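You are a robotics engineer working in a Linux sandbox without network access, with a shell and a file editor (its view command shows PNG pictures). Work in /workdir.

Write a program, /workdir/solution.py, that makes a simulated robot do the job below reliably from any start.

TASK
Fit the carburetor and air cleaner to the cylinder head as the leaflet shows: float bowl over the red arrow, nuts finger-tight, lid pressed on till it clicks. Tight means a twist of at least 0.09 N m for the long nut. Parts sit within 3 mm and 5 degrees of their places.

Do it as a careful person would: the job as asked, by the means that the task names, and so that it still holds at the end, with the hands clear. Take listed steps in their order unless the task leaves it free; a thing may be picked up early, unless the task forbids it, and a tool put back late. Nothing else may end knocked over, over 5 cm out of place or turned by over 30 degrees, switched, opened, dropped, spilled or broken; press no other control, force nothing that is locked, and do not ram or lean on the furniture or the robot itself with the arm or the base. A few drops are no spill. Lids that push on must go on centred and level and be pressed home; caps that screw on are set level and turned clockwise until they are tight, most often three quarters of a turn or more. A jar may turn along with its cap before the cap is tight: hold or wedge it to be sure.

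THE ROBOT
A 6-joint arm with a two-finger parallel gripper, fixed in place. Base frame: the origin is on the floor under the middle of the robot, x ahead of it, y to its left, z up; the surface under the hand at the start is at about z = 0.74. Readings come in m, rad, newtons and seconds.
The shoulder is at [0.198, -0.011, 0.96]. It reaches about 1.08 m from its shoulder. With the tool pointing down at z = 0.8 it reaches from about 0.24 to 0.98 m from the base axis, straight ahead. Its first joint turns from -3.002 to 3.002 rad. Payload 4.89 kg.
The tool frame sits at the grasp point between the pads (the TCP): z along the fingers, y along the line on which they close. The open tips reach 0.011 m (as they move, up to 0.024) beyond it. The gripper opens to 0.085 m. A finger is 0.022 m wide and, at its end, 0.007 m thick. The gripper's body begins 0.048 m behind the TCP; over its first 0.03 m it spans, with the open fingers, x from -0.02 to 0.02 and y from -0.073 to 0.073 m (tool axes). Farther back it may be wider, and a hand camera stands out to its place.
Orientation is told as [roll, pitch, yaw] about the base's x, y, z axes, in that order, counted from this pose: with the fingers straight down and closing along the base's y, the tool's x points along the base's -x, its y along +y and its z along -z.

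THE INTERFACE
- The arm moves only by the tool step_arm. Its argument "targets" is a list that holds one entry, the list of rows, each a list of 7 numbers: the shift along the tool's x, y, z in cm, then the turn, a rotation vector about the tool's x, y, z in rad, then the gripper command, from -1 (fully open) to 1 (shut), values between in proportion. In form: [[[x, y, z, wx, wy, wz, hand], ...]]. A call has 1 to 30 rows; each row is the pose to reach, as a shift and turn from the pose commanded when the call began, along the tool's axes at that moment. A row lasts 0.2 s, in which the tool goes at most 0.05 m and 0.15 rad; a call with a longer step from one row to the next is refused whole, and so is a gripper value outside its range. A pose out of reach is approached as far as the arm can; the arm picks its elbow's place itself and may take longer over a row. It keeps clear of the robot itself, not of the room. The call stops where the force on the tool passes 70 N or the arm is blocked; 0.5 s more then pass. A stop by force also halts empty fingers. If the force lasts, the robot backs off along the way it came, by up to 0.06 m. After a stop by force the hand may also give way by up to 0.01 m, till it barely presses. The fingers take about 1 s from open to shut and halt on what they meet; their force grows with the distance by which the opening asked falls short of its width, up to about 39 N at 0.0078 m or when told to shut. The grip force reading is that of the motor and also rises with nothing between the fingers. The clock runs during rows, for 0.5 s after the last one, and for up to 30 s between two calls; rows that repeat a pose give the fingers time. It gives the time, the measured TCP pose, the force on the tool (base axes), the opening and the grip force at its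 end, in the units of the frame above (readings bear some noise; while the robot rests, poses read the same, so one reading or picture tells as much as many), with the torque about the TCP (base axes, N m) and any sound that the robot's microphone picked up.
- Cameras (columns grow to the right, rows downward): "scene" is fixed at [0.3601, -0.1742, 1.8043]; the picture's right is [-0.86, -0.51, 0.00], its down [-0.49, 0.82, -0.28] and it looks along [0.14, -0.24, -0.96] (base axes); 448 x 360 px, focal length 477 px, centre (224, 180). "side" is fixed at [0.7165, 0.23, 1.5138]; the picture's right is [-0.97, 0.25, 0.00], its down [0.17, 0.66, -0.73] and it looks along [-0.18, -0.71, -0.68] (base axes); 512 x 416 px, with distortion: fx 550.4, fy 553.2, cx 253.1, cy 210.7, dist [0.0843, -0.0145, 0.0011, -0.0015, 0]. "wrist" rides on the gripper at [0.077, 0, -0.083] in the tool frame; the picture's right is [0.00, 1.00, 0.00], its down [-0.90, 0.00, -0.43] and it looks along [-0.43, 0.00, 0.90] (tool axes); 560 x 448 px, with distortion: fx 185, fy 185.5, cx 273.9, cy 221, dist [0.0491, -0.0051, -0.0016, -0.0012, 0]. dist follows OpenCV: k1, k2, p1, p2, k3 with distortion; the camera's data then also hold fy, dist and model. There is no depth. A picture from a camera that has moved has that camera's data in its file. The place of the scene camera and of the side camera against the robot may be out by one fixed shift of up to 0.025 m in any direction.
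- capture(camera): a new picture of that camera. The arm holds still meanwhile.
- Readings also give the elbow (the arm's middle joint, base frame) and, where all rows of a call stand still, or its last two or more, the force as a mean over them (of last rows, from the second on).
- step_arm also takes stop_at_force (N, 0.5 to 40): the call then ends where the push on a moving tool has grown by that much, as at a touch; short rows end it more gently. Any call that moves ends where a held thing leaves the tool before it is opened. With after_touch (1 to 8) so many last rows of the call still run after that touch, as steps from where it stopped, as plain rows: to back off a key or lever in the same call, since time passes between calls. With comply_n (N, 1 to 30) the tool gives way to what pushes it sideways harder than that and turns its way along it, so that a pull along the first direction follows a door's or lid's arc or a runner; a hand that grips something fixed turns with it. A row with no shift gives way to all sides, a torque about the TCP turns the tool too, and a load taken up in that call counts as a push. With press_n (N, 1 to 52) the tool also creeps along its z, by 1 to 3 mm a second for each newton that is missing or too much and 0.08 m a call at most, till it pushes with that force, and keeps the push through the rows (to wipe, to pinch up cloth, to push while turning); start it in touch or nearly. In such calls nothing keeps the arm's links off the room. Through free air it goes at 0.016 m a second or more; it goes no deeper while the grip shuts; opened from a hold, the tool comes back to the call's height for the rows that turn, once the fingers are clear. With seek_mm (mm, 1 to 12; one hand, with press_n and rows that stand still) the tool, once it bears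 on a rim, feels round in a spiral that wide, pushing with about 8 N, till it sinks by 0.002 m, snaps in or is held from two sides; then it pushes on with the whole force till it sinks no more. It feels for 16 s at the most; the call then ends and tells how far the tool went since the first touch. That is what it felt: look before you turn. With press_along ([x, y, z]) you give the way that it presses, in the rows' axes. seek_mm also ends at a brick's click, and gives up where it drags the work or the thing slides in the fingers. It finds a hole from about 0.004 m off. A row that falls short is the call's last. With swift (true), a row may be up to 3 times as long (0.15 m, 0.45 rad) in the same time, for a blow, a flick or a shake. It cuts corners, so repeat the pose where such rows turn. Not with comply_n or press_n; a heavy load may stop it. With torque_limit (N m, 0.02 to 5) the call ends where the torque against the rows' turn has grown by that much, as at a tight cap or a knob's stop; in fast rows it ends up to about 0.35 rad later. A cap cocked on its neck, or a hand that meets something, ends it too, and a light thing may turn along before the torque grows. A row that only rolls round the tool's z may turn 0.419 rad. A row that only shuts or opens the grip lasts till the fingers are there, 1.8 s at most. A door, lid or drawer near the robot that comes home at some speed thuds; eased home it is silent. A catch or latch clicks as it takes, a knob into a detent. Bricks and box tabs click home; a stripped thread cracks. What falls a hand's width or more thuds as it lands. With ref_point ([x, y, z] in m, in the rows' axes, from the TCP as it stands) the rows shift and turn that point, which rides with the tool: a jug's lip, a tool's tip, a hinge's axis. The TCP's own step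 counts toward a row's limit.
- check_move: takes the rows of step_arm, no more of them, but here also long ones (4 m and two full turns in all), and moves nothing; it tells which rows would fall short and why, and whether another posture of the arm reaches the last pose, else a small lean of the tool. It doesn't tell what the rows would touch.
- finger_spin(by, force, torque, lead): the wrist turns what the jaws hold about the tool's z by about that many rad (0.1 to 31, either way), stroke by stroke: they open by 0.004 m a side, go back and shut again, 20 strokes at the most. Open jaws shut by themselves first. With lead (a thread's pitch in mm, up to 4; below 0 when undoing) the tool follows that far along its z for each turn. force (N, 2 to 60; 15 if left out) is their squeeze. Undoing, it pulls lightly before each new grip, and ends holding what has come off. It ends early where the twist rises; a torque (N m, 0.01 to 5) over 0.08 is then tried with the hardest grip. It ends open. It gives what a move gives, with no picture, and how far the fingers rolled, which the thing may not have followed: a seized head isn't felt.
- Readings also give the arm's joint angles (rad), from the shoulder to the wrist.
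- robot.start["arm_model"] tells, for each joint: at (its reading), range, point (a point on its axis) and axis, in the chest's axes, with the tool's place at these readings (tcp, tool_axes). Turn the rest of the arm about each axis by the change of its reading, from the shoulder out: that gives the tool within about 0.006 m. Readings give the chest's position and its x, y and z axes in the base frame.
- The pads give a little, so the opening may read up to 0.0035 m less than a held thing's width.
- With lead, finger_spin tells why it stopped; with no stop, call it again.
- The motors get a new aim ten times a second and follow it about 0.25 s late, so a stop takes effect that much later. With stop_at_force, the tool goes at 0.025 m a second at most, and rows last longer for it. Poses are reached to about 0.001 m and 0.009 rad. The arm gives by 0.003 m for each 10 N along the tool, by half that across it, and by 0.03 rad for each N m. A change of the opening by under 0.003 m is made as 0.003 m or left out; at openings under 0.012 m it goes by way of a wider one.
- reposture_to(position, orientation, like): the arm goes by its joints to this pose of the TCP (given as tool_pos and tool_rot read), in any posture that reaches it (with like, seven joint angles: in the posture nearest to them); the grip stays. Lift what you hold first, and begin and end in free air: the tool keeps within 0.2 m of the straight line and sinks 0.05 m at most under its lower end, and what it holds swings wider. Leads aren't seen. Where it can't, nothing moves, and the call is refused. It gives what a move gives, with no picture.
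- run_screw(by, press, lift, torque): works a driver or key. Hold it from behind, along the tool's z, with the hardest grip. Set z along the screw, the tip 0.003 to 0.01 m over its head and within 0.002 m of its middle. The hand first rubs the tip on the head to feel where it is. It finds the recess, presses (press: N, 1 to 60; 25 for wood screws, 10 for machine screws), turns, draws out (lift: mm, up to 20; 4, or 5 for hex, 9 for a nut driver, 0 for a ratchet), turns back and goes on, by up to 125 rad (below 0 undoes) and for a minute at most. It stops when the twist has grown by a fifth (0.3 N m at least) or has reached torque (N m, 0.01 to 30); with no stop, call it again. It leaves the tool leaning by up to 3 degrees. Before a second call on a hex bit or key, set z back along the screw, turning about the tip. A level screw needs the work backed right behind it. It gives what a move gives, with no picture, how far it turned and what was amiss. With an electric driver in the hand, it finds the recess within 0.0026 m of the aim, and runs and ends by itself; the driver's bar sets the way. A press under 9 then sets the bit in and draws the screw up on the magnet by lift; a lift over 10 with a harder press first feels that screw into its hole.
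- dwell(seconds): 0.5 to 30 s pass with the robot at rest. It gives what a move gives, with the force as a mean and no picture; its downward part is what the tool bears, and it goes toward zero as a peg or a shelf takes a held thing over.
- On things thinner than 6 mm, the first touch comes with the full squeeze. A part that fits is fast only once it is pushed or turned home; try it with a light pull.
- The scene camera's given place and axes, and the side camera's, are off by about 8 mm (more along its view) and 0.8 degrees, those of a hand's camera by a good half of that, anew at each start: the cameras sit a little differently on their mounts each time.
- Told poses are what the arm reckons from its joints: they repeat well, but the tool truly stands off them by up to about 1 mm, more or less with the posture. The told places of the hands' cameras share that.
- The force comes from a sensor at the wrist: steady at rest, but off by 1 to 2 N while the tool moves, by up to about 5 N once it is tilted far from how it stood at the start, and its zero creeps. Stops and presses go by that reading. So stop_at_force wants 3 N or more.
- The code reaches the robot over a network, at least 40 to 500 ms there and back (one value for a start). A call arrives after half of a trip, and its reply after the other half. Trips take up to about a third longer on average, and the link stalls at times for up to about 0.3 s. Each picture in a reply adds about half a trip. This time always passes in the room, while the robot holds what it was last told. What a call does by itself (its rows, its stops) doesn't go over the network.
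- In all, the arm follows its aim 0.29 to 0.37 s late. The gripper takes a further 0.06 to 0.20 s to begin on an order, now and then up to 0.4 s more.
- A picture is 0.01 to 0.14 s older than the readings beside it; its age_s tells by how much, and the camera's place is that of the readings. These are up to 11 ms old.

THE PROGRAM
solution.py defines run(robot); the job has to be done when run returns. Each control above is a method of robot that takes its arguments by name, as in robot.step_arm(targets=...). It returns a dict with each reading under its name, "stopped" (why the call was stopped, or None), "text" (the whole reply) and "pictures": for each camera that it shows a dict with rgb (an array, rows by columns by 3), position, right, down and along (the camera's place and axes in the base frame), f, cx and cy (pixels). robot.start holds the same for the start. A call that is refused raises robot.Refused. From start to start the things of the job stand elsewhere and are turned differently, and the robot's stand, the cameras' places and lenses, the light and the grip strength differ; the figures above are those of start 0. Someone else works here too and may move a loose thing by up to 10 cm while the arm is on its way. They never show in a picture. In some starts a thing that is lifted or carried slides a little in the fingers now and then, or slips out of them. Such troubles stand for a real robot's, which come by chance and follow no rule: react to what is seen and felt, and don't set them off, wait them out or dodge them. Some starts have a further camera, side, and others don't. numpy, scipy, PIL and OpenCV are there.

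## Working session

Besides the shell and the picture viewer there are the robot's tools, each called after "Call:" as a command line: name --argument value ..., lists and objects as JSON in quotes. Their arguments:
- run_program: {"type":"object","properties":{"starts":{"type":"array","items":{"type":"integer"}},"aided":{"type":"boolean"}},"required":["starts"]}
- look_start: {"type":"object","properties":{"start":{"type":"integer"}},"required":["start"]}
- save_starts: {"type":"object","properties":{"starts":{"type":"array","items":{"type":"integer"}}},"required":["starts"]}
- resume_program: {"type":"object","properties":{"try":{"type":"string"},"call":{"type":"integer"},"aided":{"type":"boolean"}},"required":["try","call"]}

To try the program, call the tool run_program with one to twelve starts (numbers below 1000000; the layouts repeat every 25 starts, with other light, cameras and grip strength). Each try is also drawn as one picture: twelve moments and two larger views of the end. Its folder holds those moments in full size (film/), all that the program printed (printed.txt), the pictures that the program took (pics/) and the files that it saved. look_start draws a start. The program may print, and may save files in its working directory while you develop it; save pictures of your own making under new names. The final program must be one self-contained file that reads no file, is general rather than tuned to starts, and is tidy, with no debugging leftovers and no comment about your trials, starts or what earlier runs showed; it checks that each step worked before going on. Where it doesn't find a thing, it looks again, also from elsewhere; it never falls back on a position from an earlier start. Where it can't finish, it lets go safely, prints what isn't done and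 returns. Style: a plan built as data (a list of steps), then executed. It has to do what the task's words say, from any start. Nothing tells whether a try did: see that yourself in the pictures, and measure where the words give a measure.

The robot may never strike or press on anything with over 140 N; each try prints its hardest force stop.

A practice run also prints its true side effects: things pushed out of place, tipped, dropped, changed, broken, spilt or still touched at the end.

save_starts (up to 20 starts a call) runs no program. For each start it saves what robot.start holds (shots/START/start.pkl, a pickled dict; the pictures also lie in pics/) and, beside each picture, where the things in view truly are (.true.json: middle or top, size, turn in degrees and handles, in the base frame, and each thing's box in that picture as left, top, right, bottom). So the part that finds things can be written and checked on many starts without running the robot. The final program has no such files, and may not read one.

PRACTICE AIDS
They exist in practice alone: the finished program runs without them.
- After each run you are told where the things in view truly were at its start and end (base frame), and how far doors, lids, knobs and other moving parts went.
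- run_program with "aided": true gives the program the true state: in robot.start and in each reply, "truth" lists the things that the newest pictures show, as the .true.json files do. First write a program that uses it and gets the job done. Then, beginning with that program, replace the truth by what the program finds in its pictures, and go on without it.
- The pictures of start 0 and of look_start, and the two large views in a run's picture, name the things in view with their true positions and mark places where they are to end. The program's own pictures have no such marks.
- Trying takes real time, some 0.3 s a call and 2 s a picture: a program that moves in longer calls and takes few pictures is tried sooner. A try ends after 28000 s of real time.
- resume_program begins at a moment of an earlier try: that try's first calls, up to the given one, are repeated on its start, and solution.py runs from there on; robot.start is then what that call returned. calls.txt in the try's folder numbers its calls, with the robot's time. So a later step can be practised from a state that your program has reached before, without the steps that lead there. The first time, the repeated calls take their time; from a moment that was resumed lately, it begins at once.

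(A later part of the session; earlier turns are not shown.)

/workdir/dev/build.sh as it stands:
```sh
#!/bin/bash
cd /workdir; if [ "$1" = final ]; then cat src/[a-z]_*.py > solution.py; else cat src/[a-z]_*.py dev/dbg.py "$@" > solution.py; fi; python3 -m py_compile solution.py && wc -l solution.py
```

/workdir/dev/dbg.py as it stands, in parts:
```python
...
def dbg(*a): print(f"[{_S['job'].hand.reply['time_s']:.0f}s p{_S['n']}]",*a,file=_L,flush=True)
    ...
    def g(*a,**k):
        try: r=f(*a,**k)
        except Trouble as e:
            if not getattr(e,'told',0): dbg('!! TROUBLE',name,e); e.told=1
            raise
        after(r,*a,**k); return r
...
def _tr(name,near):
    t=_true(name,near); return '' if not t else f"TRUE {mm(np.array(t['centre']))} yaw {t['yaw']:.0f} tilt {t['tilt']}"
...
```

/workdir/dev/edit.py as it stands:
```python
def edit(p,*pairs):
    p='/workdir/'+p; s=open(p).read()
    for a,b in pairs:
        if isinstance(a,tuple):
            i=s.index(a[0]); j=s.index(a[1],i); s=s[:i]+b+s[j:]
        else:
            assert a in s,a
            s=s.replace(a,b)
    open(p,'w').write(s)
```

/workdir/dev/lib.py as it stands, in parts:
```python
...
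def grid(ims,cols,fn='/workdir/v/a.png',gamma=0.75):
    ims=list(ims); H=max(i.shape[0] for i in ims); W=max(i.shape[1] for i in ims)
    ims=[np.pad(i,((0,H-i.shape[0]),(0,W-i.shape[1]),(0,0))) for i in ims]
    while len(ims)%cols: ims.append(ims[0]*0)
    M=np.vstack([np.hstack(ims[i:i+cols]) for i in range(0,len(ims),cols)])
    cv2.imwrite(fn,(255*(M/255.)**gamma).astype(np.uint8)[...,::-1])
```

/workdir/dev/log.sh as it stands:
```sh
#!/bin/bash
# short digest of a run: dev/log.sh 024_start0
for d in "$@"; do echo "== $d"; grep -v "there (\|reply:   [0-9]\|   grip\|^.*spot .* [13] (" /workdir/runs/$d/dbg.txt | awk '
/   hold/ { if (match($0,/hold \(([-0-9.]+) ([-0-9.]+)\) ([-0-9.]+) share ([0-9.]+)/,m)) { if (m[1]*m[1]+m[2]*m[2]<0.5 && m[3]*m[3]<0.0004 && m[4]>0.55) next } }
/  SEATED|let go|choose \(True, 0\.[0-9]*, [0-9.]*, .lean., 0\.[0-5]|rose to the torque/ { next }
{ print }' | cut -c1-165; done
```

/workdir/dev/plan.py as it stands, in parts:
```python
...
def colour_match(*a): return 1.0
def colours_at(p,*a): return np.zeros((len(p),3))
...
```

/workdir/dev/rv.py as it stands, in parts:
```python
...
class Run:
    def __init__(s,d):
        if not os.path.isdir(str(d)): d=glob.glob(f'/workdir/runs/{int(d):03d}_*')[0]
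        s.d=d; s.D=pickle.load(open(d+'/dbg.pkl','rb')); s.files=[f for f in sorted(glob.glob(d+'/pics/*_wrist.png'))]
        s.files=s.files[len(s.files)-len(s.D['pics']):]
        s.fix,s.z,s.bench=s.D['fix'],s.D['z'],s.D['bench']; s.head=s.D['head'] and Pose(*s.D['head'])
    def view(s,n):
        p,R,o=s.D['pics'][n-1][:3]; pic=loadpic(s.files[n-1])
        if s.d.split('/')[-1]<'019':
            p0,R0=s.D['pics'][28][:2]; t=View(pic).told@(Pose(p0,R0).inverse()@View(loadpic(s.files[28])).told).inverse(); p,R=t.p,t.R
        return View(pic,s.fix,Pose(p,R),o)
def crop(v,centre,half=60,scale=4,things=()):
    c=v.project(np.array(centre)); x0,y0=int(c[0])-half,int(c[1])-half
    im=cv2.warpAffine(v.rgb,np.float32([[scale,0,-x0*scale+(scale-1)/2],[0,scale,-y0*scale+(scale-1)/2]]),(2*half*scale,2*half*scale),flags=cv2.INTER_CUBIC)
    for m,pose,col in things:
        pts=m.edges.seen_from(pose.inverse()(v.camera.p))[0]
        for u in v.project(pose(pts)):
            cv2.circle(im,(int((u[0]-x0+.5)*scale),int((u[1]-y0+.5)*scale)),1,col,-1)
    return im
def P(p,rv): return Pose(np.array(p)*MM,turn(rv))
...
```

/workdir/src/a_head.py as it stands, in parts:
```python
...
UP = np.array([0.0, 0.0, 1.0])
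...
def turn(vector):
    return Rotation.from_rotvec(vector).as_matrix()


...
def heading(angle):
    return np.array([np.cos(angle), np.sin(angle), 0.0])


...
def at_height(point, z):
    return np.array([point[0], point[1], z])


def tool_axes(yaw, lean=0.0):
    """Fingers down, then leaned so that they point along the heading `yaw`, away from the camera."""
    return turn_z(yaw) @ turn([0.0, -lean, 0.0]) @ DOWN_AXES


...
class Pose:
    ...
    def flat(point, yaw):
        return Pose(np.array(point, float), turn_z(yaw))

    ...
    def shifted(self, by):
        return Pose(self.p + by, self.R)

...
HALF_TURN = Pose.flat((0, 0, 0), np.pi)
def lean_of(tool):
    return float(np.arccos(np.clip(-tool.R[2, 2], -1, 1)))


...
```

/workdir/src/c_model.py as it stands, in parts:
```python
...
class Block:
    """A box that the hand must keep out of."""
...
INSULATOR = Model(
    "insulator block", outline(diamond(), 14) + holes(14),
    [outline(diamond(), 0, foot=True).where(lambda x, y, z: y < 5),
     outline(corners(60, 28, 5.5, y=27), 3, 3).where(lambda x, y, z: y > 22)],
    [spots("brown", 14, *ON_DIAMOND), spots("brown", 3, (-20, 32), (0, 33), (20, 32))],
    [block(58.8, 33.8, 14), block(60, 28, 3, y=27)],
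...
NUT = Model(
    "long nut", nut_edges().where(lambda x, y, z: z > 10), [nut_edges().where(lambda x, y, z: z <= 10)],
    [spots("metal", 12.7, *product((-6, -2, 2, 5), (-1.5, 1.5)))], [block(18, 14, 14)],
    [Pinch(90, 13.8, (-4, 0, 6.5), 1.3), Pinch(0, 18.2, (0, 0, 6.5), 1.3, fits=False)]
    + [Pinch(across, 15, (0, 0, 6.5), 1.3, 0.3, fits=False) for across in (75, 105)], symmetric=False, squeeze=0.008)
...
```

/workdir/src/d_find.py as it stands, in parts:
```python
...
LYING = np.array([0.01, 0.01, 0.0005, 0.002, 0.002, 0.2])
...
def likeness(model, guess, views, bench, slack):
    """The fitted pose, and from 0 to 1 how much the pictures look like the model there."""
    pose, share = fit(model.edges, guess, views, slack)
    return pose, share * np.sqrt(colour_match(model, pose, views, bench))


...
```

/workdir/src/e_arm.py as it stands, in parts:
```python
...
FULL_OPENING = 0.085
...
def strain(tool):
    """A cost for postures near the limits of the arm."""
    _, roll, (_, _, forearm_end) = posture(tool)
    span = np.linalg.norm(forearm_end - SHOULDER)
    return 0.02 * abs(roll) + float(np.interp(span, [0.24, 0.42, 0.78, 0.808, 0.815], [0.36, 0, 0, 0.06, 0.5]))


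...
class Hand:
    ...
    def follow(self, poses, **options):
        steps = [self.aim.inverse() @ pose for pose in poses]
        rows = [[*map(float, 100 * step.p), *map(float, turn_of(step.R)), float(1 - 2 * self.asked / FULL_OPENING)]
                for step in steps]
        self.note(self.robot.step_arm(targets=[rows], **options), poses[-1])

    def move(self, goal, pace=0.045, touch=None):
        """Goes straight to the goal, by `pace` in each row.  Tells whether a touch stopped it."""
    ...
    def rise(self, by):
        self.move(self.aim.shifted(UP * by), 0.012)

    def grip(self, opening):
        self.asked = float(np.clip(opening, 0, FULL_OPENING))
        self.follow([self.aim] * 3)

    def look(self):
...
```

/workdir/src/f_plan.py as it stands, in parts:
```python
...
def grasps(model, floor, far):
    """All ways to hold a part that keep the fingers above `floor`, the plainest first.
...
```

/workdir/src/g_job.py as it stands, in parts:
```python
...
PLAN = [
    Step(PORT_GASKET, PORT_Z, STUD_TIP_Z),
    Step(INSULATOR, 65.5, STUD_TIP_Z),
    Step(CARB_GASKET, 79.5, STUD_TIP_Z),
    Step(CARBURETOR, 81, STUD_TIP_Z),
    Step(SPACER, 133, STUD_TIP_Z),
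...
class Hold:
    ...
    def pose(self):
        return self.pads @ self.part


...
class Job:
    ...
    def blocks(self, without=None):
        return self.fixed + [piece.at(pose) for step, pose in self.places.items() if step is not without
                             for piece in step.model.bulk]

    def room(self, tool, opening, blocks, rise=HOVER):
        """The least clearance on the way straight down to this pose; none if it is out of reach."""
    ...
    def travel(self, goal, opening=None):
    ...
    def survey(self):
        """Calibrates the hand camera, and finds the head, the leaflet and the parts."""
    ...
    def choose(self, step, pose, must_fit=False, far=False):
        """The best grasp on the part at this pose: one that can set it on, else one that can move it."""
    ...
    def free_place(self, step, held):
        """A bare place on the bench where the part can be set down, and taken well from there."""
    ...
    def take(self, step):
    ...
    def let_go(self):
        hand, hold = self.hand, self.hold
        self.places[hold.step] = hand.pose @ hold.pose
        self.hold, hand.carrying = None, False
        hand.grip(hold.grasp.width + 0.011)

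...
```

Call:
run_program --starts '[5,6,7,8]' --aided true

```text
start 5: the program ran to its end; ended at 1537 s after 561 calls; force stops 0; side effects: none; picture: runs/029_start5/film.png
truly, at the start (base frame, m): port gasket middle [0.655, 0.564, 0.755], turned -97.0 degrees; insulator block middle [0.829, 0.29, 0.747], turned -45.0 degrees; carburetor gasket middle [0.72, 0.556, 0.755], turned -97.0 degrees; carburetor middle [0.934, 0.622, 0.766], turned 161.0 degrees; spacer plate middle [0.784, 0.548, 0.756], turned -97.0 degrees; air cleaner base middle [0.562, 0.237, 0.746], turned -109.0 degrees; pleated filter middle [0.862, -0.062, 0.754], turned -93.0 degrees; foam pad middle [0.563, 0.387, 0.744], turned 78.0 degrees; long nut middle [0.565, 0.061, 0.747], turned 52.0 degrees; long nut middle [0.67, 0.161, 0.747], turned -151.0 degrees; air cleaner lid middle [0.767, 0.151, 0.761], turned 125.0 degrees
truly, at the end (base frame, m): port gasket middle [0.715, 0.349, 0.805], turned -90.0 degrees; insulator block middle [0.727, 0.35, 0.812], turned -90.0 degrees; carburetor gasket middle [0.715, 0.35, 0.82], turned -89.0 degrees; carburetor middle [0.702, 0.347, 0.847], turned -90.0 degrees; spacer plate middle [0.715, 0.35, 0.875], turned -91.0 degrees; air cleaner base middle [0.715, 0.349, 0.883], turned -91.0 degrees; pleated filter middle [0.715, 0.349, 0.895], turned 90.0 degrees; foam pad middle [0.715, 0.349, 0.913], turned 90.0 degrees; long nut middle [0.715, 0.371, 0.89], turned 167.0 degrees; long nut middle [0.715, 0.328, 0.89], turned -175.0 degrees; air cleaner lid middle [0.715, 0.349, 0.902], turned -90.0 degrees; gasket stand middle [0.719, 0.556, 0.747], turned -97.0 degrees; carburetor leaflet middle [1.062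, 0.286, 0.873], turned -90.0 degrees
port gasket: fitted
insulator block: fitted
carburetor gasket: fitted
carburetor: fitted
spacer plate: fitted
air cleaner base: fitted
long nut: it is no longer where it was seen
long nut: fitted
long nut: fitted
pleated filter: fitted
foam pad: fitted
air cleaner lid: fitted

start 6: the program ran to its end; ended at 1553 s after 679 calls; force stops 0; side effects: none; picture: runs/029_start6/film.png
truly, at the start (base frame, m): port gasket middle [0.711, 0.474, 0.755], turned -94.0 degrees; insulator block middle [0.538, 0.426, 0.747], turned -31.0 degrees; carburetor gasket middle [0.776, 0.47, 0.755], turned -94.0 degrees; carburetor middle [0.912, 0.568, 0.766], turned 168.0 degrees; spacer plate middle [0.841, 0.466, 0.756], turned -94.0 degrees; air cleaner base middle [0.536, 0.251, 0.746], turned 123.0 degrees; pleated filter middle [0.831, -0.072, 0.754], turned 112.0 degrees; foam pad middle [0.66, 0.144, 0.744], turned 72.0 degrees; long nut middle [0.832, 0.366, 0.747], turned -140.0 degrees; long nut middle [0.731, -0.03, 0.747], turned -112.0 degrees; air cleaner lid middle [0.879, 0.073, 0.761], turned -79.0 degrees
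truly, at the end (base frame, m): port gasket middle [0.716, 0.35, 0.805], turned -91.0 degrees; insulator block middle [0.728, 0.35, 0.812], turned -91.0 degrees; carburetor gasket middle [0.716, 0.35, 0.82], turned -90.0 degrees; carburetor middle [0.703, 0.347, 0.847], turned -90.0 degrees; spacer plate middle [0.715, 0.35, 0.875], turned -91.0 degrees; air cleaner base middle [0.715, 0.349, 0.883], turned -91.0 degrees; pleated filter middle [0.716, 0.35, 0.895], turned -91.0 degrees; foam pad middle [0.715, 0.349, 0.913], turned 90.0 degrees; long nut middle [0.715, 0.328, 0.89], turned -179.0 degrees; long nut middle [0.715, 0.371, 0.89], turned -13.0 degrees; air cleaner lid middle [0.953, 0.099, 0.77], turned -88.0 degrees; masking tape middle [1.07, -0.1, 0.752], turned -90.0 degrees; carburetor leaflet middle [1.066, 0.271, 0.873], turned -88.0 degrees; length of timber middle [0.94, -0.335, 0.759], turned -3.0 degrees
port gasket: fitted
insulator block: it slipped in the fingers
insulator block: fitted
carburetor gasket: fitted
carburetor: it slipped in the fingers
carburetor: fitted
spacer plate: fitted
air cleaner base: fitted
long nut: it slipped in the fingers
long nut: fitted
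long nut: fitted
pleated filter: fitted
foam pad: the fingers missed it
foam pad: it slipped in the fingers
foam pad: fitted
air cleaner lid: it slipped in the fingers
air cleaner lid: it cannot be reached
air cleaner lid: it cannot be reached
air cleaner lid: it is no longer where it was seen
Stopped: the air cleaner lid could not be fitted.  Not done: air cleaner lid.

start 7: the program ran to its end; ended at 2366 s after 1085 calls; force stops 0; side effects: none; picture: runs/029_start7/film.png
truly, at the start (base frame, m): port gasket middle [0.805, -0.19, 0.755], turned -159.0 degrees; insulator block middle [1.043, -0.268, 0.747], turned 126.0 degrees; carburetor gasket middle [0.829, -0.251, 0.755], turned -159.0 degrees; carburetor middle [0.964, -0.406, 0.766], turned 44.0 degrees; spacer plate middle [0.852, -0.311, 0.756], turned -159.0 degrees; air cleaner base middle [0.527, -0.613, 0.746], turned 167.0 degrees; pleated filter middle [0.381, -0.722, 0.754], turned 94.0 degrees; foam pad middle [0.809, -0.509, 0.744], turned -1.0 degrees; long nut middle [0.486, -0.709, 0.747], turned 151.0 degrees; long nut middle [0.502, -0.889, 0.747], turned 92.0 degrees; air cleaner lid middle [0.464, -0.386, 0.761], turned 111.0 degrees; gasket stand middle [0.829, -0.25, 0.747], turned -159.0 degrees
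truly, at the end (base frame, m): port gasket middle [0.682, -0.4, 0.805], turned -135.0 degrees; insulator block middle [0.673, -0.391, 0.812], turned 45.0 degrees; carburetor gasket middle [0.682, -0.4, 0.82], turned -135.0 degrees; carburetor middle [0.672, -0.393, 0.847], turned -134.0 degrees; spacer plate middle [0.683, -0.4, 0.875], turned -135.0 degrees; air cleaner base middle [0.682, -0.4, 0.883], turned -135.0 degrees; pleated filter middle [0.681, -0.4, 0.895], turned -135.0 degrees; foam pad middle [0.681, -0.4, 0.913], turned 45.0 degrees; long nut middle [0.698, -0.384, 0.89], turned 94.0 degrees; long nut middle [0.667, -0.415, 0.89], turned 125.0 degrees; air cleaner lid middle [0.682, -0.4, 0.902], turned -135.0 degrees; gasket stand middle [0.829, -0.25, 0.747], turned -159.0 degrees; carburetor leaflet middle [0.869, -0.705, 0.873], turned -135.0 degrees
port gasket: fitted
insulator block: fitted
carburetor gasket: fitted
carburetor: it slipped in the fingers
carburetor: fitted
spacer plate: fitted
air cleaner base: fitted
long nut: fitted
long nut: it was not found
long nut: it was not found
long nut: it was not found
long nut: fitted
pleated filter: fitted
foam pad: fitted
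air cleaner lid: it slipped in the fingers
air cleaner lid: fitted

start 8: the program ran to its end; ended at 642 s after 347 calls; force stops 0; side effects: none; picture: runs/029_start8/film.png
truly, at the start (base frame, m): port gasket middle [0.573, 0.493, 0.755], turned -104.0 degrees; insulator block middle [0.662, 0.706, 0.747], turned 6.0 degrees; carburetor gasket middle [0.636, 0.477, 0.755], turned -104.0 degrees; carburetor middle [0.707, 0.608, 0.766], turned 107.0 degrees; spacer plate middle [0.699, 0.461, 0.756], turned -104.0 degrees; air cleaner base middle [0.487, 0.343, 0.746], turned 102.0 degrees; pleated filter middle [0.593, 0.091, 0.754], turned -46.0 degrees; foam pad middle [0.718, 0.118, 0.744], turned -88.0 degrees; long nut middle [0.643, 0.218, 0.747], turned 94.0 degrees; long nut middle [0.841, -0.019, 0.747], turned -21.0 degrees; air cleaner lid middle [0.637, -0.078, 0.761], turned -133.0 degrees; gasket stand middle [0.636, 0.477, 0.747], turned -104.0 degrees
truly, at the end (base frame, m): port gasket middle [0.616, 0.35, 0.805], turned -90.0 degrees; insulator block middle [0.628, 0.35, 0.812], turned -89.0 degrees; carburetor gasket middle [0.615, 0.35, 0.82], turned -90.0 degrees; carburetor middle [0.603, 0.347, 0.847], turned -90.0 degrees; spacer plate middle [0.614, 0.35, 0.875], turned 90.0 degrees; air cleaner base middle [0.507, 0.303, 0.756], turned 73.0 degrees; pleated filter middle [0.593, 0.091, 0.754], turned -46.0 degrees; foam pad middle [0.718, 0.118, 0.744], turned -88.0 degrees; long nut middle [0.643, 0.218, 0.747], turned 94.0 degrees; long nut middle [0.841, -0.019, 0.747], turned -21.0 degrees; air cleaner lid middle [0.637, -0.078, 0.761], turned -133.0 degrees; gasket stand middle [0.635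, 0.477, 0.747], turned -104.0 degrees; carburetor leaflet middle [0.96, 0.286, 0.873], turned -91.0 degrees
port gasket: fitted
insulator block: fitted
carburetor gasket: fitted
carburetor: fitted
spacer plate: it slipped in the fingers
spacer plate: it slipped in the fingers
spacer plate: fitted
air cleaner base: it slipped in the fingers
air cleaner base: it is no longer where it was seen
air cleaner base: it cannot be reached
air cleaner base: it cannot be reached
Stopped: the air cleaner base could not be fitted.  Not done: air cleaner base, long nut, long nut, pleated filter, foam pad, air cleaner lid.
```

```bash
cd /workdir && dev/log.sh 029_start5 029_start6
```

```text
== 029_start5
[74s p12] SURVEY [-2.781 -0.759  1.486  7.207  5.283 -8.61 ] 0.7405 (715.3 350.0 740.4) rv(0.003 -0.000 -1.571) 0.68 11 missing []
[276s p37]   choose None
[276s p37]   choose (False, 4.29, 0.0609, 'lean', 0.86)
[299s p41]    hold (0.4 0.2) -0.313 share 0.26 0.42 n=129 TRUE (-2.9 -19.6 22.0) tilt 18
[299s p41]   free place (677.0 69.4 740.5) rv(0.000 0.000 2.728)
[313s p41]     reply: stopped in row 14: touch as was asked; the c   (280.5 -37.9 9.9) [-1.6, -4.1, -0.5] 0.0576
[546s p68]    flipped 0.49 flange to 52
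[558s p69]    NOT THERE (565.2 62.7 740.3) rv(-0.000 0.000 0.877) 0.21 TRUE (565.0 61.0 747.0) yaw 52 tilt 93
[558s p69] !! TROUBLE take it is no longer where it was seen
[584s p72]    flipped 0.4 flange to -128
[615s p77]    hold (0.7 0.7) -0.001 share 0.74 0.74 n=68 TRUE (-0.3 0.6 6.7) tilt 2
[1047s p87]    flipped 0.37 flange to 28
[1085s p92]    hold (-0.0 0.3) 0.316 share 0.58 0.79 n=94 TRUE (-1.5 0.6 7.0) tilt 0
[1099s p92]     reply: stopped in row 4: the arm was blocked (forea   (21.0 -1.2 166.1) [-3.2, -3.0, 0.7] 0.0141
[1101s p93]    hold (-0.6 0.1) 0.016 share 0.50 0.77 n=94 TRUE (0.1 1.2 6.3) tilt 18
[1349s p103]    hold (0.2 0.8) -0.025 share 0.64 0.64 n=96 TRUE (0.3 0.5 14.0) tilt 0
[1365s p104]    hold (0.6 0.8) -0.025 share 0.73 0.73 n=96 TRUE (0.4 0.5 14.1) tilt 1
[1406s p111]    hold (0.1 1.2) -0.005 share 0.79 0.79 n=94 TRUE (-0.2 -0.4 3.8) tilt 0
[1413s p112]    hold (0.0 1.1) -0.002 share 0.83 0.83 n=94 TRUE (0.3 -0.6 4.3) tilt 0
[1425s p113]    hold (-0.1 1.3) -0.005 share 0.88 0.88 n=94 TRUE (-0.7 -0.4 4.4) tilt 0
[1519s p124]     reply: stopped in row 4: touch as was asked; the co   (715.2 349.0 948.6) [-0.6, 0.4, 0.6] 0.0304
[1525s p124]     reply:  snap  (715.5 349.4 946.7) [-7.2, -1.4, 35.9] 0.0283
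[1527s p124]     reply: stopped in row 5: the held thing left the to   (715.3 349.1 967.7) [-0.6, 0.0, -0.3] 0.0296
== 029_start6
[75s p12] SURVEY [-0.861 -0.851  2.241 -7.368 14.786 -4.336] 0.7399 (714.8 348.9 739.8) rv(0.002 0.000 -1.571) 0.70 11 missing []
[154s p24]     reply: stopped in row 5: the held thing left the to   (-64.8 -184.4 44.3) [0.4, 0.2, -0.6] 0.0547
[154s p24] !! TROUBLE take it slipped in the fingers
[280s p41]   choose (False, 2.71, 0.0588, 'lean', 0.79)
[302s p45]    hold (0.1 -0.0) 0.020 share 0.94 0.94 n=174 TRUE (2.6 -12.8 26.7) tilt 0
[302s p45]   free place (843.4 228.1 739.9) rv(0.000 0.000 2.944)
[307s p45]     reply: stopped in row 14: the held thing left the t   (121.0 129.0 63.3) [0.4, -0.2, 0.6] 0.0547
[307s p45] !! TROUBLE travel it slipped in the fingers
[411s p59]    hold (-0.3 -0.4) 0.121 share 0.57 0.58 n=164 TRUE (0.8 0.2 2.1) tilt 0
[528s p72]    flipped 0.43 flange to 65
[550s p75]     reply: stopped in row 7: the held thing left the to   (371.1 19.1 52.4) [0.2, -0.2, 0.1] 0.0052
[550s p75] !! TROUBLE take it slipped in the fingers
[578s p78]    flipped 0.53 flange to -124
[608s p83]    hold (0.7 0.5) -0.007 share 0.68 0.68 n=68 TRUE (-0.5 -1.1 6.3) tilt 1
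[880s p90]    flipped 0.43 flange to 40
[880s p90]   choose (False, 2.02, 0.0182, 'lean', 0.0)
[899s p94]   free place (843.4 288.1 739.9) rv(0.000 0.000 -0.846)
[942s p97]    flipped 0.44 flange to -48
[1264s p118] !! TROUBLE take the fingers missed it
[1293s p122]     reply: stopped in row 7: the held thing left the to   (205.3 -55.2 45.8) [-0.3, 0.0, -0.5] 0.0328
[1293s p122] !! TROUBLE take it slipped in the fingers
[1324s p127]    hold (0.0 1.4) -0.006 share 0.84 0.84 n=100 TRUE (0.5 0.3 4.1) tilt 0
[1331s p128]    hold (-0.0 1.7) -0.006 share 0.78 0.78 n=100 TRUE (0.4 -0.1 4.3) tilt 1
[1342s p129]    hold (-0.1 1.8) -0.009 share 0.73 0.73 n=100 TRUE (0.7 0.1 5.1) tilt 0
[1384s p136]     reply: stopped in row 5: the held thing left the to   (277.4 163.7 80.6) [-0.1, -0.1, -0.2] 0.056
[1384s p136] !! TROUBLE travel it slipped in the fingers
[1396s p136]    short: at (918.8 75.3 807.2) rv(-0.140 3.136 0.014) goal (917.9 74.8 802.2) rv(0.137 -3.139 -0.000) gap (0.005127350900118511, 0.009701354299279461) 
[1396s p136]     every row is in reach
[1396s p136] !! TROUBLE travel the arm fell short of a pose
[1409s p139] spot air cleaner lid 3 None None TRUE (941.0 98.0 770.0) yaw -89 tilt 90
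[1427s p146] spot air cleaner lid 7 (938.3 96.9 740.0) rv(-0.000 -0.000 1.853) 0.23 TRUE (941.0 98.0 770.0) yaw -89 tilt 90
[1442s p146]    short: at (964.6 99.5 812.5) rv(-0.168 2.938 0.017) goal (964.7 99.8 808.9) rv(-0.162 2.937 0.016) gap (0.003687726466960131, 0.004245015353093796) q
[1442s p146]     every row is in reach
[1442s p146] !! TROUBLE travel the arm fell short of a pose
[1464s p153] spot air cleaner lid 7 (895.6 93.4 739.9) rv(-0.000 -0.000 1.680) 0.17 TRUE (951.0 99.0 770.0) yaw -89 tilt 90
[1473s p154] spot air cleaner lid 1 None None TRUE (952.0 99.0 770.0) yaw -88 tilt 90
[1493s p161] spot air cleaner lid 7 (959.5 98.3 739.8) rv(-0.000 -0.000 1.599) 0.4 TRUE (952.0 99.0 770.0) yaw -88 tilt 90
[1504s p162]   choose None
[1504s p162]   choose None
[1504s p162] !! TROUBLE take it cannot be reached
[1516s p163]   choose None
[1516s p163]   choose None
[1516s p163] !! TROUBLE take it cannot be reached
[1532s p164]   choose None
[1532s p164]   choose (False, 3.84, 0.0602, 'lean', 0.28)
[1551s p165]    NOT THERE (994.9 90.2 740.0) rv(-0.000 -0.000 1.590) 0.05 TRUE (953.0 99.0 770.0) yaw -88 tilt 90
[1551s p165] !! TROUBLE take it is no longer where it was seen
```

```bash
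cd /workdir && dev/log.sh 029_start7 029_start8; grep -n "insulator" runs/029_start7/dbg.txt | cut -c1-200
```

```text
== 029_start7
[77s p12] SURVEY [ 2.703 -3.83   5.241 -4.221 -2.252  1.282] 0.7401 (682.0 -400.6 740.2) rv(0.001 0.000 -2.354) 0.73 11 missing []
[248s p34]     reply: stopped in row 11: touch as was asked; the c   (0.2 0.3 133.0) [-0.1, 0.7, 0.3] 0.0612
[298s p40]     reply: stopped in row 7: the held thing left the to   (-192.3 191.1 44.9) [-0.1, 0.7, 0.1] 0.0549
[298s p40] !! TROUBLE take it slipped in the fingers
[415s p54]    hold (-0.5 0.9) -0.021 share 0.58 0.60 n=161 TRUE (0.8 1.1 2.9) tilt 1
[536s p67]    flipped 0.43 flange to -29
[574s p72]    hold (1.1 0.7) 0.008 share 0.74 0.74 n=102 TRUE (-0.7 -0.3 7.6) tilt 0
[849s p79] spot long nut 3 None None TRUE (502.0 -889.0 747.0) yaw 92 tilt 93
[860s p82] spot long nut 3 None None TRUE (502.0 -889.0 747.0) yaw 92 tilt 93
[901s p91] spot long nut 3 None None TRUE (502.0 -889.0 747.0) yaw 92 tilt 93
[929s p94] spot long nut 3 None None TRUE (698.0 -384.0 890.0) yaw 94 tilt 0
[957s p97] spot long nut 3 None None TRUE (502.0 -889.0 747.0) yaw 92 tilt 93
[1001s p107] spot long nut 3 None None TRUE (502.0 -889.0 747.0) yaw 92 tilt 93
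[1022s p110] spot long nut 3 None None TRUE (698.0 -384.0 890.0) yaw 94 tilt 0
[1048s p113] spot long nut 3 None None TRUE (698.0 -384.0 890.0) yaw 94 tilt 0
[1076s p116] spot long nut 3 None None TRUE (502.0 -889.0 747.0) yaw 92 tilt 93
[1124s p126] spot long nut 3 None None TRUE (502.0 -889.0 747.0) yaw 92 tilt 93
[1152s p129] spot long nut 3 None None TRUE (502.0 -889.0 747.0) yaw 92 tilt 93
[1152s p129] !! TROUBLE find it was not found
[1177s p132] spot long nut 3 None None TRUE (502.0 -889.0 747.0) yaw 92 tilt 93
[1188s p135] spot long nut 3 None None TRUE (502.0 -889.0 747.0) yaw 92 tilt 93
[1230s p144] spot long nut 3 None None TRUE (502.0 -889.0 747.0) yaw 92 tilt 93
[1254s p147] spot long nut 3 None None TRUE (698.0 -384.0 890.0) yaw 94 tilt 0
[1262s p150] spot long nut 3 None None TRUE (502.0 -889.0 747.0) yaw 92 tilt 93
[1291s p153] spot long nut 3 None None TRUE (502.0 -889.0 747.0) yaw 92 tilt 93
[1334s p163] spot long nut 3 None None TRUE (698.0 -384.0 890.0) yaw 94 tilt 0
[1358s p166] spot long nut 3 None None TRUE (502.0 -889.0 747.0) yaw 92 tilt 93
[1386s p169] spot long nut 3 None None TRUE (502.0 -889.0 747.0) yaw 92 tilt 93
[1412s p172] spot long nut 3 None None TRUE (502.0 -889.0 747.0) yaw 92 tilt 93
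[1462s p182] spot long nut 3 None None TRUE (502.0 -889.0 747.0) yaw 92 tilt 93
[1490s p185] spot long nut 3 None None TRUE (502.0 -889.0 747.0) yaw 92 tilt 93
[1517s p188] spot long nut 3 None None TRUE (502.0 -889.0 747.0) yaw 92 tilt 93
[1517s p188] !! TROUBLE find it was not found
[1543s p191] spot long nut 3 None None TRUE (502.0 -889.0 747.0) yaw 92 tilt 93
[1554s p194] spot long nut 3 None None TRUE (502.0 -889.0 747.0) yaw 92 tilt 93
[1595s p203] spot long nut 3 None None TRUE (502.0 -889.0 747.0) yaw 92 tilt 93
[1623s p206] spot long nut 3 None None TRUE (502.0 -889.0 747.0) yaw 92 tilt 93
[1647s p209] spot long nut 3 None None TRUE (698.0 -384.0 890.0) yaw 94 tilt 0
[1670s p212] spot long nut 3 None None TRUE (698.0 -384.0 890.0) yaw 94 tilt 0
[1720s p222] spot long nut 3 None None TRUE (502.0 -889.0 747.0) yaw 92 tilt 93
[1742s p225] spot long nut 3 None None TRUE (698.0 -384.0 890.0) yaw 94 tilt 0
[1769s p228] spot long nut 3 None None TRUE (502.0 -889.0 747.0) yaw 92 tilt 93
[1792s p231] spot long nut 3 None None TRUE (502.0 -889.0 747.0) yaw 92 tilt 93
[1843s p241] spot long nut 3 None None TRUE (502.0 -889.0 747.0) yaw 92 tilt 93
[1871s p244] spot long nut 3 None None TRUE (502.0 -889.0 747.0) yaw 92 tilt 93
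[1871s p244] !! TROUBLE find it was not found
[1896s p247]    flipped 0.33 flange to -88
[2222s p270]    hold (-0.0 1.2) -0.000 share 0.86 0.86 n=97 TRUE (0.2 0.8 5.0) tilt 0
[2230s p271]    hold (-0.2 1.4) -0.007 share 0.74 0.74 n=97 TRUE (0.6 0.0 4.4) tilt 0
[2242s p272]    hold (-0.2 1.3) -0.005 share 0.86 0.86 n=97 TRUE (0.6 0.3 4.9) tilt 0
[2277s p278]     reply: stopped in row 5: the held thing left the to   (144.6 -164.3 43.9) [0.4, 0.1, -0.7] 0.056
[2277s p278] !! TROUBLE take it slipped in the fingers
[2309s p284]    hold (-0.2 7.2) -0.009 share 0.25 0.69 n=110 TRUE (0.1 0.3 22.4) tilt 0
[2325s p285]    hold (-0.1 7.2) -0.011 share 0.77 0.77 n=110 TRUE (-0.1 -0.7 22.4) tilt 0
[2351s p287]     reply: stopped in row 5: touch as was asked; the co   (680.9 -401.0 948.6) [0.1, -0.1, 0.6] 0.0301
[2354s p287]     reply:  snap  (680.9 -400.8 947.1) [-2.4, 2.6, 21.5] 0.0276
== 029_start8
[76s p12] SURVEY [-1.245  0.035 -8.391 -9.762 10.916  4.845] 0.7405 (615.2 350.4 740.1) rv(0.001 0.001 -1.571) 0.80 11 missing []
[121s p18]     reply: stopped in row 11: touch as was asked; the c   (-0.0 0.4 132.6) [0.7, 0.0, -1.1] 0.0612
[126s p18]     reply: stopped in row 6: touch as was asked; the co   (-0.2 0.3 130.2) [1.0, -0.3, -0.9] 0.0612
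[130s p18]     reply: stopped in row 5: touch as was asked; the co   (0.5 0.3 128.8) [0.9, 0.2, -0.5] 0.0612
[134s p18]     reply: stopped in row 4: touch as was asked; the co   (-0.1 0.4 129.3) [3.6, -1.5, -0.9] 0.0612
[138s p18]     reply: stopped in row 3: touch as was asked; the co   (-0.5 0.1 132.6) [0.4, -0.8, -0.7] 0.0612
[213s p26]     reply: stopped in row 3: touch as was asked; the co   (0.1 0.4 150.7) [-1.1, -0.2, -1.1] 0.0588
[229s p27]     reply: stopped in row 10: touch as was asked; the c   (-0.0 0.2 133.3) [-1.1, -0.4, -0.8] 0.0588
[425s p49]     reply: stopped in row 5: the held thing left the to   (-111.0 84.0 57.3) [-0.3, -0.1, -0.3] 0.0532
[425s p49] !! TROUBLE take it slipped in the fingers
[434s p50]   choose (True, 1.35, 0.0338, 'lean', 0.13)
[451s p52]     reply: stopped in row 3: the held thing left the to   (692.7 459.0 779.0) [-0.8, -0.8, 0.4] 0.0332
[454s p53]     reply: stopped in row 7: the held thing left the to   (-106.3 76.0 58.4) [-1.1, -0.6, -1.0] 0.0272
[454s p53] !! TROUBLE take it slipped in the fingers
[508s p59]     reply: stopped in row 6: touch as was asked; the co   (-0.4 0.7 140.1) [0.9, -0.6, -0.2] 0.0588
[560s p66]     reply: stopped in row 5: the held thing left the to thud  (52.7 -85.6 162.8) [-1.2, -0.6, -2.1] 0.054
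[560s p66] !! TROUBLE travel it slipped in the fingers
[569s p67] spot air cleaner base 1 None None TRUE (507.0 303.0 756.0) yaw 73 tilt 14
[592s p72]    NOT THERE (516.5 310.9 741.0) rv(0.000 -0.000 1.295) 0.33 TRUE (507.0 303.0 756.0) yaw 73 tilt 14
[592s p72] !! TROUBLE take it is no longer where it was seen
[602s p73] spot air cleaner base 1 None None TRUE (507.0 303.0 756.0) yaw 73 tilt 14
[616s p77]   choose None
[616s p77]   choose None
[616s p77] !! TROUBLE take it cannot be reached
[623s p78] spot air cleaner base 1 None None TRUE (507.0 303.0 756.0) yaw 73 tilt 14
[637s p82]   choose None
[637s p82]   choose None
[637s p82] !! TROUBLE take it cannot be reached
12:[145s p21] spot insulator block 1 (1053.0 -261.8 739.8) rv(0.000 0.000 -0.939) 0.52 TRUE (1043.0 -268.0 747.0) yaw 126 tilt 0
21:[202s p28]   SEATED insulator block (0.5 0.4 64.8) rv(0.016 -0.004 0.013) 0.53 TRUE (673.0 -391.0 812.0) yaw 45 tilt 0
```

```bash
cd /workdir && python3 - <<'E'
exec(open('/workdir/dev/rv.py').read())
r=Run('/workdir/runs/029_start7'); ims=[]
T=P((1053,-261.8,739.8),(0,0,2.2))
for n in (21,22): 
    v=r.view(n); ims.append(crop(v,T.p,53,3)); print(n,[likeness(INSULATOR,p,[v],r.bench,LYING)[1] for p in (T,T@HALF_TURN)],[colour_match(INSULATOR,p,[v],r.bench) for p in (T,T@HALF_TURN)],colours_at(T(INSULATOR.colours[1][1]),[v],r.bench).mean(0),colours_at((T@HALF_TURN)(INSULATOR.colours[1][1]),[v],r.bench).mean(0))
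for n in (27,28): ims.append(crop(r.view(n),r.head(UP*.07),53,3))
T=P((502,-889,747),(0,0,0))
for n in (77,78,79,247): v=r.view(n); ims.append(crop(v,T.p,32,5)); print(n,np.linalg.norm(v.camera.p-T.p),lean_of(v.tool))
r=Run('/workdir/runs/029_start5')
T=P((565,61,747),(0,0,0))
for n in (66,67,68,69): v=r.view(n); ims.append(crop(v,T.p,32,5))
for n in (90,91,92,93): v=r.view(n); ims.append(crop(v,v.tool(UP*.018),40,4))
grid(ims,4)
E
```

```text
21 [np.float64(0.4633973967200178), np.float64(0.5231740411622575)] [0.5012126928751549, 0.70273380271955] [-0.7582  0.2877 -0.272 ] [-0.243   0.0246 -0.069 ]
22 [np.float64(0.4956854212514598), np.float64(0.4691286385754541)] [0.4770232402114281, 0.6507226380395816] [-0.7562  0.2613 -0.2775] [-0.3519  0.0274 -0.0579]
77 0.6748089904141957 0.6054569900536508
78 0.6620411076652687 0.5973064245978738
79 0.6619275654411644 0.6043820333845061
247 0.6632332117196735 0.6035408579149127
```

View /workdir/v/a.png

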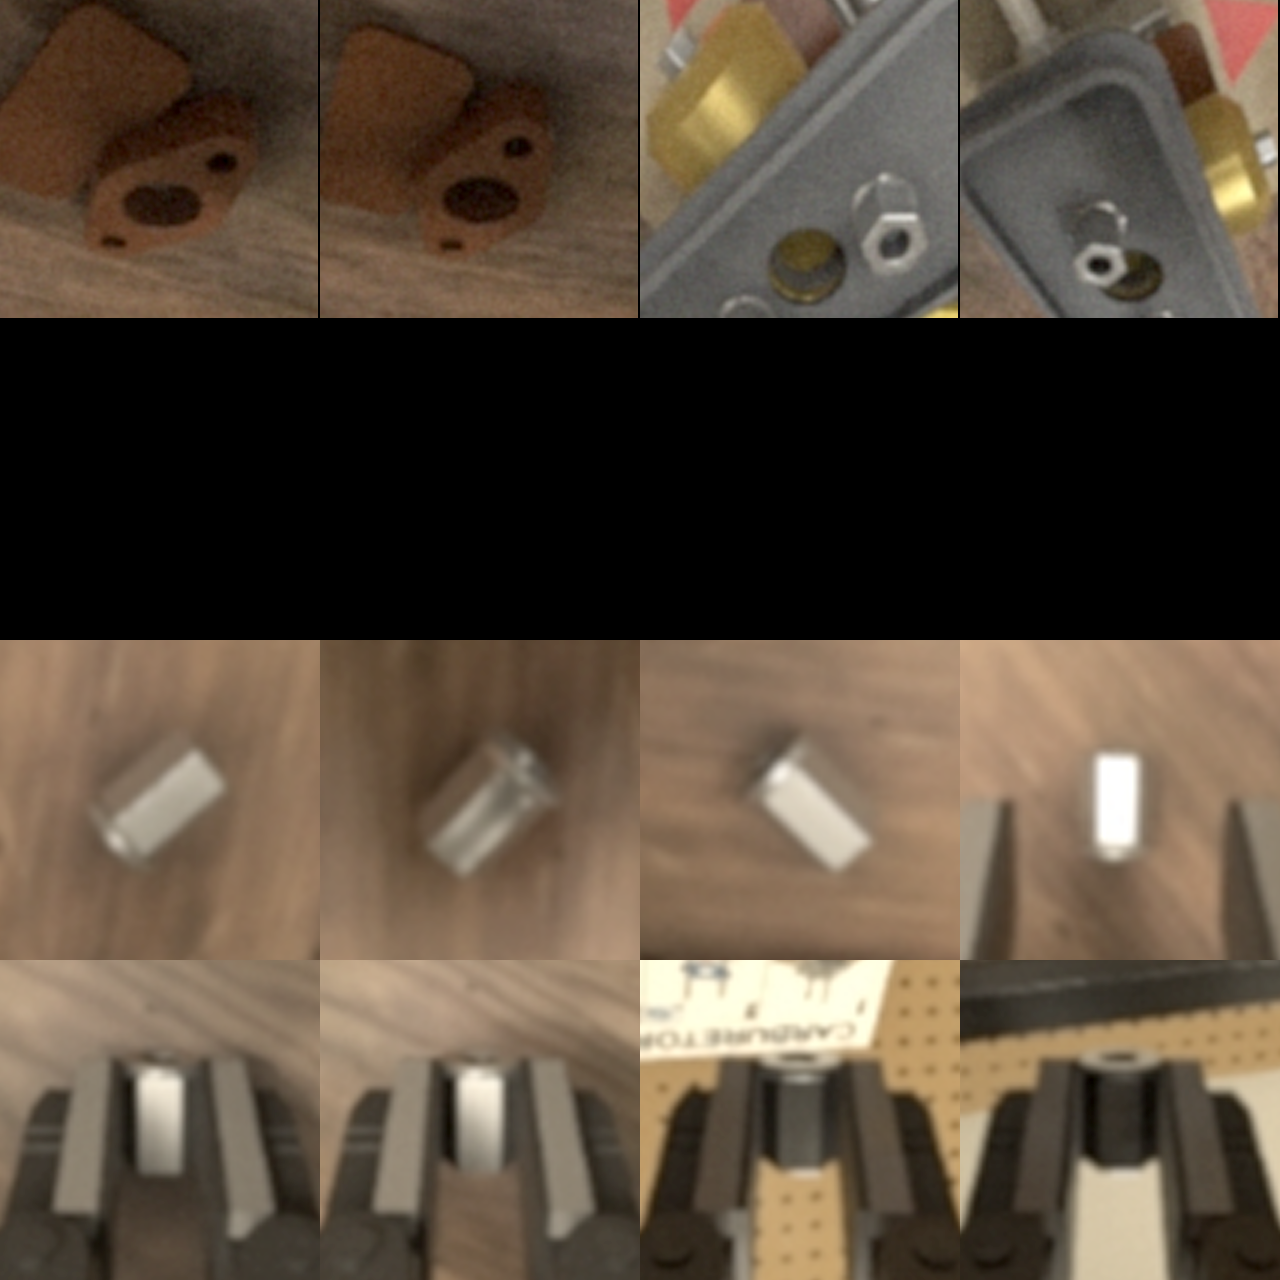

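```bash
cd /workdir && for d in 029_start5 029_start6 029_start7; do ls runs/$d/pics/*_wrist.png | wc -l; ls runs/$d/pics/*_wrist.png | sed -n '1p;2p;$p' ; done; ls runs/029_start7/pics/*_wrist.png | sed 's/.*pics.//; s/_wrist.png//' | tr '\n' ' ' | cut -c1-900; echo; sed -n '/1240s\|12[0-9][0-9]s/p' runs/029_start6/dbg.txt | cut -c1-170; df -h /workdir | tail -1; du -sh runs
```

```text
127
runs/029_start5/pics/000_wrist.png
runs/029_start5/pics/002_wrist.png
runs/029_start5/pics/616_wrist.png
166
runs/029_start6/pics/000_wrist.png
runs/029_start6/pics/002_wrist.png
runs/029_start6/pics/735_wrist.png
290
runs/029_start7/pics/000_wrist.png
runs/029_start7/pics/002_wrist.png
runs/029_start7/pics/997_wrist.png
000 002 005 007 009 012 015 017 020 022 025 029 032 035 040 046 049 051 056 076 078 082 084 090 092 095 100 1011 1013 1017 1019 1024 1026 1028 1032 1044 1048 1050 1053 1057 1062 1064 1066 1070 1080 1084 1087 1090 1092 1097 1099 1105 1107 1112 1114 1116 1120 1132 1136 1138 1146 1148 118 121 124 129 134 137 139 143 165 167 170 176 181 183 191 197 202 204 206 212 230 232 235 239 245 247 249 253 270 273 276 280 285 287 290 294 311 313 317 323 327 332 338 340 342 347 362 364 380 382 386 390 394 398 400 402 404 406 408 410 412 414 418 422 427 431 436 440 444 450 454 457 459 461 463 465 467 469 472 476 481 485 489 493 497 502 506 511 516 520 523 525 527 529 531 533 535 539 544 548 552 557 561 566 570 575 578 580 582 584 586 588 590 592 594 598 602 606 611 615 619 623 624 625 629 634 638 641 643 645 647 650 652 654 658 662 666 670 674 678 682 688 692 696 701 705 708 710 712 714 716 718 720 726 7

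[1200s p109]    grip 0.0414 -> 0.0448 5.8 [0.3, 0.4, 0.3]
[1202s p111]    hold (0.2 0.2) -0.001 share 0.80 0.80 n=96 TRUE (-0.1 -1.0 15.0) tilt 0
[1212s p112]    hold (0.5 0.1) -0.006 share 0.73 0.73 n=96 TRUE (-1.0 0.0 13.6) tilt 0
[1226s p113]    hold (0.2 0.6) -0.017 share 0.80 0.80 n=96 TRUE (-1.4 0.5 14.5) tilt 0
[1228s p113]    grip 0.0564 -> 0.0564 0.1 [-0.1, -0.3, 0.3]
[1228s p113]   let go (-0.2 1.0 140.7) rv(0.004 0.013 -0.012) base (0.6 0.0 135.7)
[1240s p115]   SEATED pleated filter (-0.2 0.4 140.5) rv(0.001 0.003 -0.011) 0.75 TRUE (716.0 350.0 895.0) yaw -91 tilt 0
[1246s p116] spot foam pad 1 (658.9 143.5 739.9) rv(-0.000 -0.000 1.257) 0.98 TRUE (660.0 144.0 744.0) yaw 72 tilt 0
[1246s p116]   choose (True, 0.05, 0.044, 'lean', 0.0)
[1253s p117]    there (659.3 143.2 740.0) rv(-0.000 -0.000 1.258) 0.88 
[1260s p118]    there (659.2 143.1 740.0) rv(-0.000 0.000 1.258) 0.93 
[1262s p118]    grip 0.033 -> 0.0368 0.7 [0.1, 0.1, 0.2]
[1264s p118]    grip 0.058 -> 0.0584 0.1 [0.2, 0.2, 0.3]
[1264s p118] !! TROUBLE take the fingers missed it
[1272s p119] spot foam pad 1 (659.2 143.4 739.9) rv(-0.000 -0.000 1.261) 0.98 TRUE (660.0 144.0 744.0) yaw 72 tilt 0
[1272s p119]   choose (True, 0.06, 0.044, 'lean', 0.0)
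[1281s p120]    there (659.2 143.7 740.0) rv(-0.000 -0.000 1.263) 0.88 
[1288s p121]    there (659.3 143.7 740.0) rv(0.000 -0.001 1.263) 0.87 
[1291s p121]    grip 0.033 -> 0.0336 6.4 [0.1, 0.9, 2.1]
[1293s p122]     reply: stopped in row 7: the held thing left the to   (205.3 -55.2 45.8) [-0.3, 0.0, -0.5] 0.0328
[1293s p122] !! TROUBLE take it slipped in the fingers
[1295s p122]    grip 0.055 -> 0.0552 0.1 [-0.1, -0.1, -0.4]
[1295s p122]   let go (205.3 -55.2 45.8) rv(-0.010 0.002 2.831) base (0.6 0.0 135.7)
/dev/vda        252G  2.7G   79G   4% /
1.3G	runs
```

```bash
cd /workdir && python3 - <<'E'
exec(open('dev/edit.py').read())
edit('dev/rv.py',("s.files=[f for f in sorted(glob.glob(d+'/pics/*_wrist.png'))]","s.files=sorted(glob.glob(d+'/pics/*_wrist.png'),key=lambda f:int(os.path.basename(f).split('_')[0]))"))
edit('src/e_arm.py',("        self.follow([self.aim] * 3)\n","        self.follow([self.aim] * 7)\n"))
E
cat > dev/e12.py <<'E'

# ---- experiment: put the parts down in other attitudes and photograph them
def _exp(j):
    j.survey(); h=j.hand; rng=np.random.default_rng(int(abs(j.head.p[0]*1e4)))
    scheme=int(round(abs(j.head.p[1])*1000)+round(j.head.p[0]*1000))
    mode=MODES[min(MODES,key=lambda k:np.linalg.norm(j.head.p[:2]-k))]
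    for step in [PLAN[i] for i in (1,3,5,8,10,6,0)]:
        try:
            if mode=='over' and step.model is not NUT and not step.model.rest:
                def ch(s,p,must_fit=False,far=False):
                    gs=[g for g in grasps(s.model,j.z+.0006-p.p[2],False) if j.room(p@g.tool,g.opening,j.blocks(s))>.003 and abs(lean_of(p@g.tool)-.9)<.14]
                    return gs[0] if gs else Job.choose(j,s,p)
                j.choose=ch
            j.take(step); j.__dict__.pop('choose',None)
            held=j.hold.pose; at=j.free_place(step,held).p if step.model.rest or step.model is NUT else j.places[step].p
            best=None
            for yaw,lean,sl in product(np.arange(12)*np.pi/6,{'side':[0],'end':[1.2,-1.2],'over':[1.15,-1.15]}[mode] if not step.model.rest else [0],[1.15,-1.15] if mode=='side' and not step.model.rest else [0]):
                R=turn(heading(yaw)*sl)@tool_axes(yaw,lean); part=Pose(np.zeros(3),R)@held; pts=part(step.model.points)
                for up in (0.002,0.015,0.03,0.05):
                    tool=Pose(at-at_height(pts.mean(0),pts[:,2].min()-up),R)
                    if j.room(tool,FULL_OPENING,j.blocks(step),0.1)>0.004:
                        c=-round(part.tilt,1)*10+up*20+strain(tool)
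                        if best is None or c<best[0]: best=(c,tool)
                        break
            tool=best[1]; j.travel(tool.shifted(UP*.05)); h.move(tool,0.01); dbg('DROP',step.model.name,mode,'tilt',np.degrees((h.pose@held).tilt))
            j.let_go(); h.grip(FULL_OPENING); h.move(h.aim.shifted(-h.aim.R[:,2]*0.05+UP*0.02),0.01); h.rise(0.05)
            j.places[step]=Pose.flat(at,0); j.fixed.append(Block(Pose.flat(at,0),np.array([.04,.04,.07])))
            for sw in (-1.3,0,1.3):
                j.view(at+UP*.02,0.17,sw); dbg('PIC',step.model.name,_tr(step.model.name,at))
            for sw in (-1.3,1.3):
                j.view(at+UP*.02,0.13,sw,0.6)
        except Exception as e:
            dbg('EXC',repr(e))
            if j.hold: j.let_go()
            h.rise(.05)
Job.run=_exp
E
python3 - <<'E'
import pickle
H=pickle.load(open('/workdir/dev/heads.pkl','rb'))
open('/workdir/dev/e12.py','a').write(f"MODES={{{tuple(map(float,H[0][0][:2]))}:'side',{tuple(map(float,H[2][0][:2]))}:'end',{tuple(map(float,H[4][0][:2]))}:'over'}}\n")
E
tail -1 dev/e12.py; dev/build.sh dev/e12.py
```

```text
MODES={(0.5757247042796099, -0.3647307931824946):'side',(0.615753169066707, 0.14876632085870203):'end',(0.6663871210922513, 0.1506694920789996):'over'}
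1540 solution.py
```

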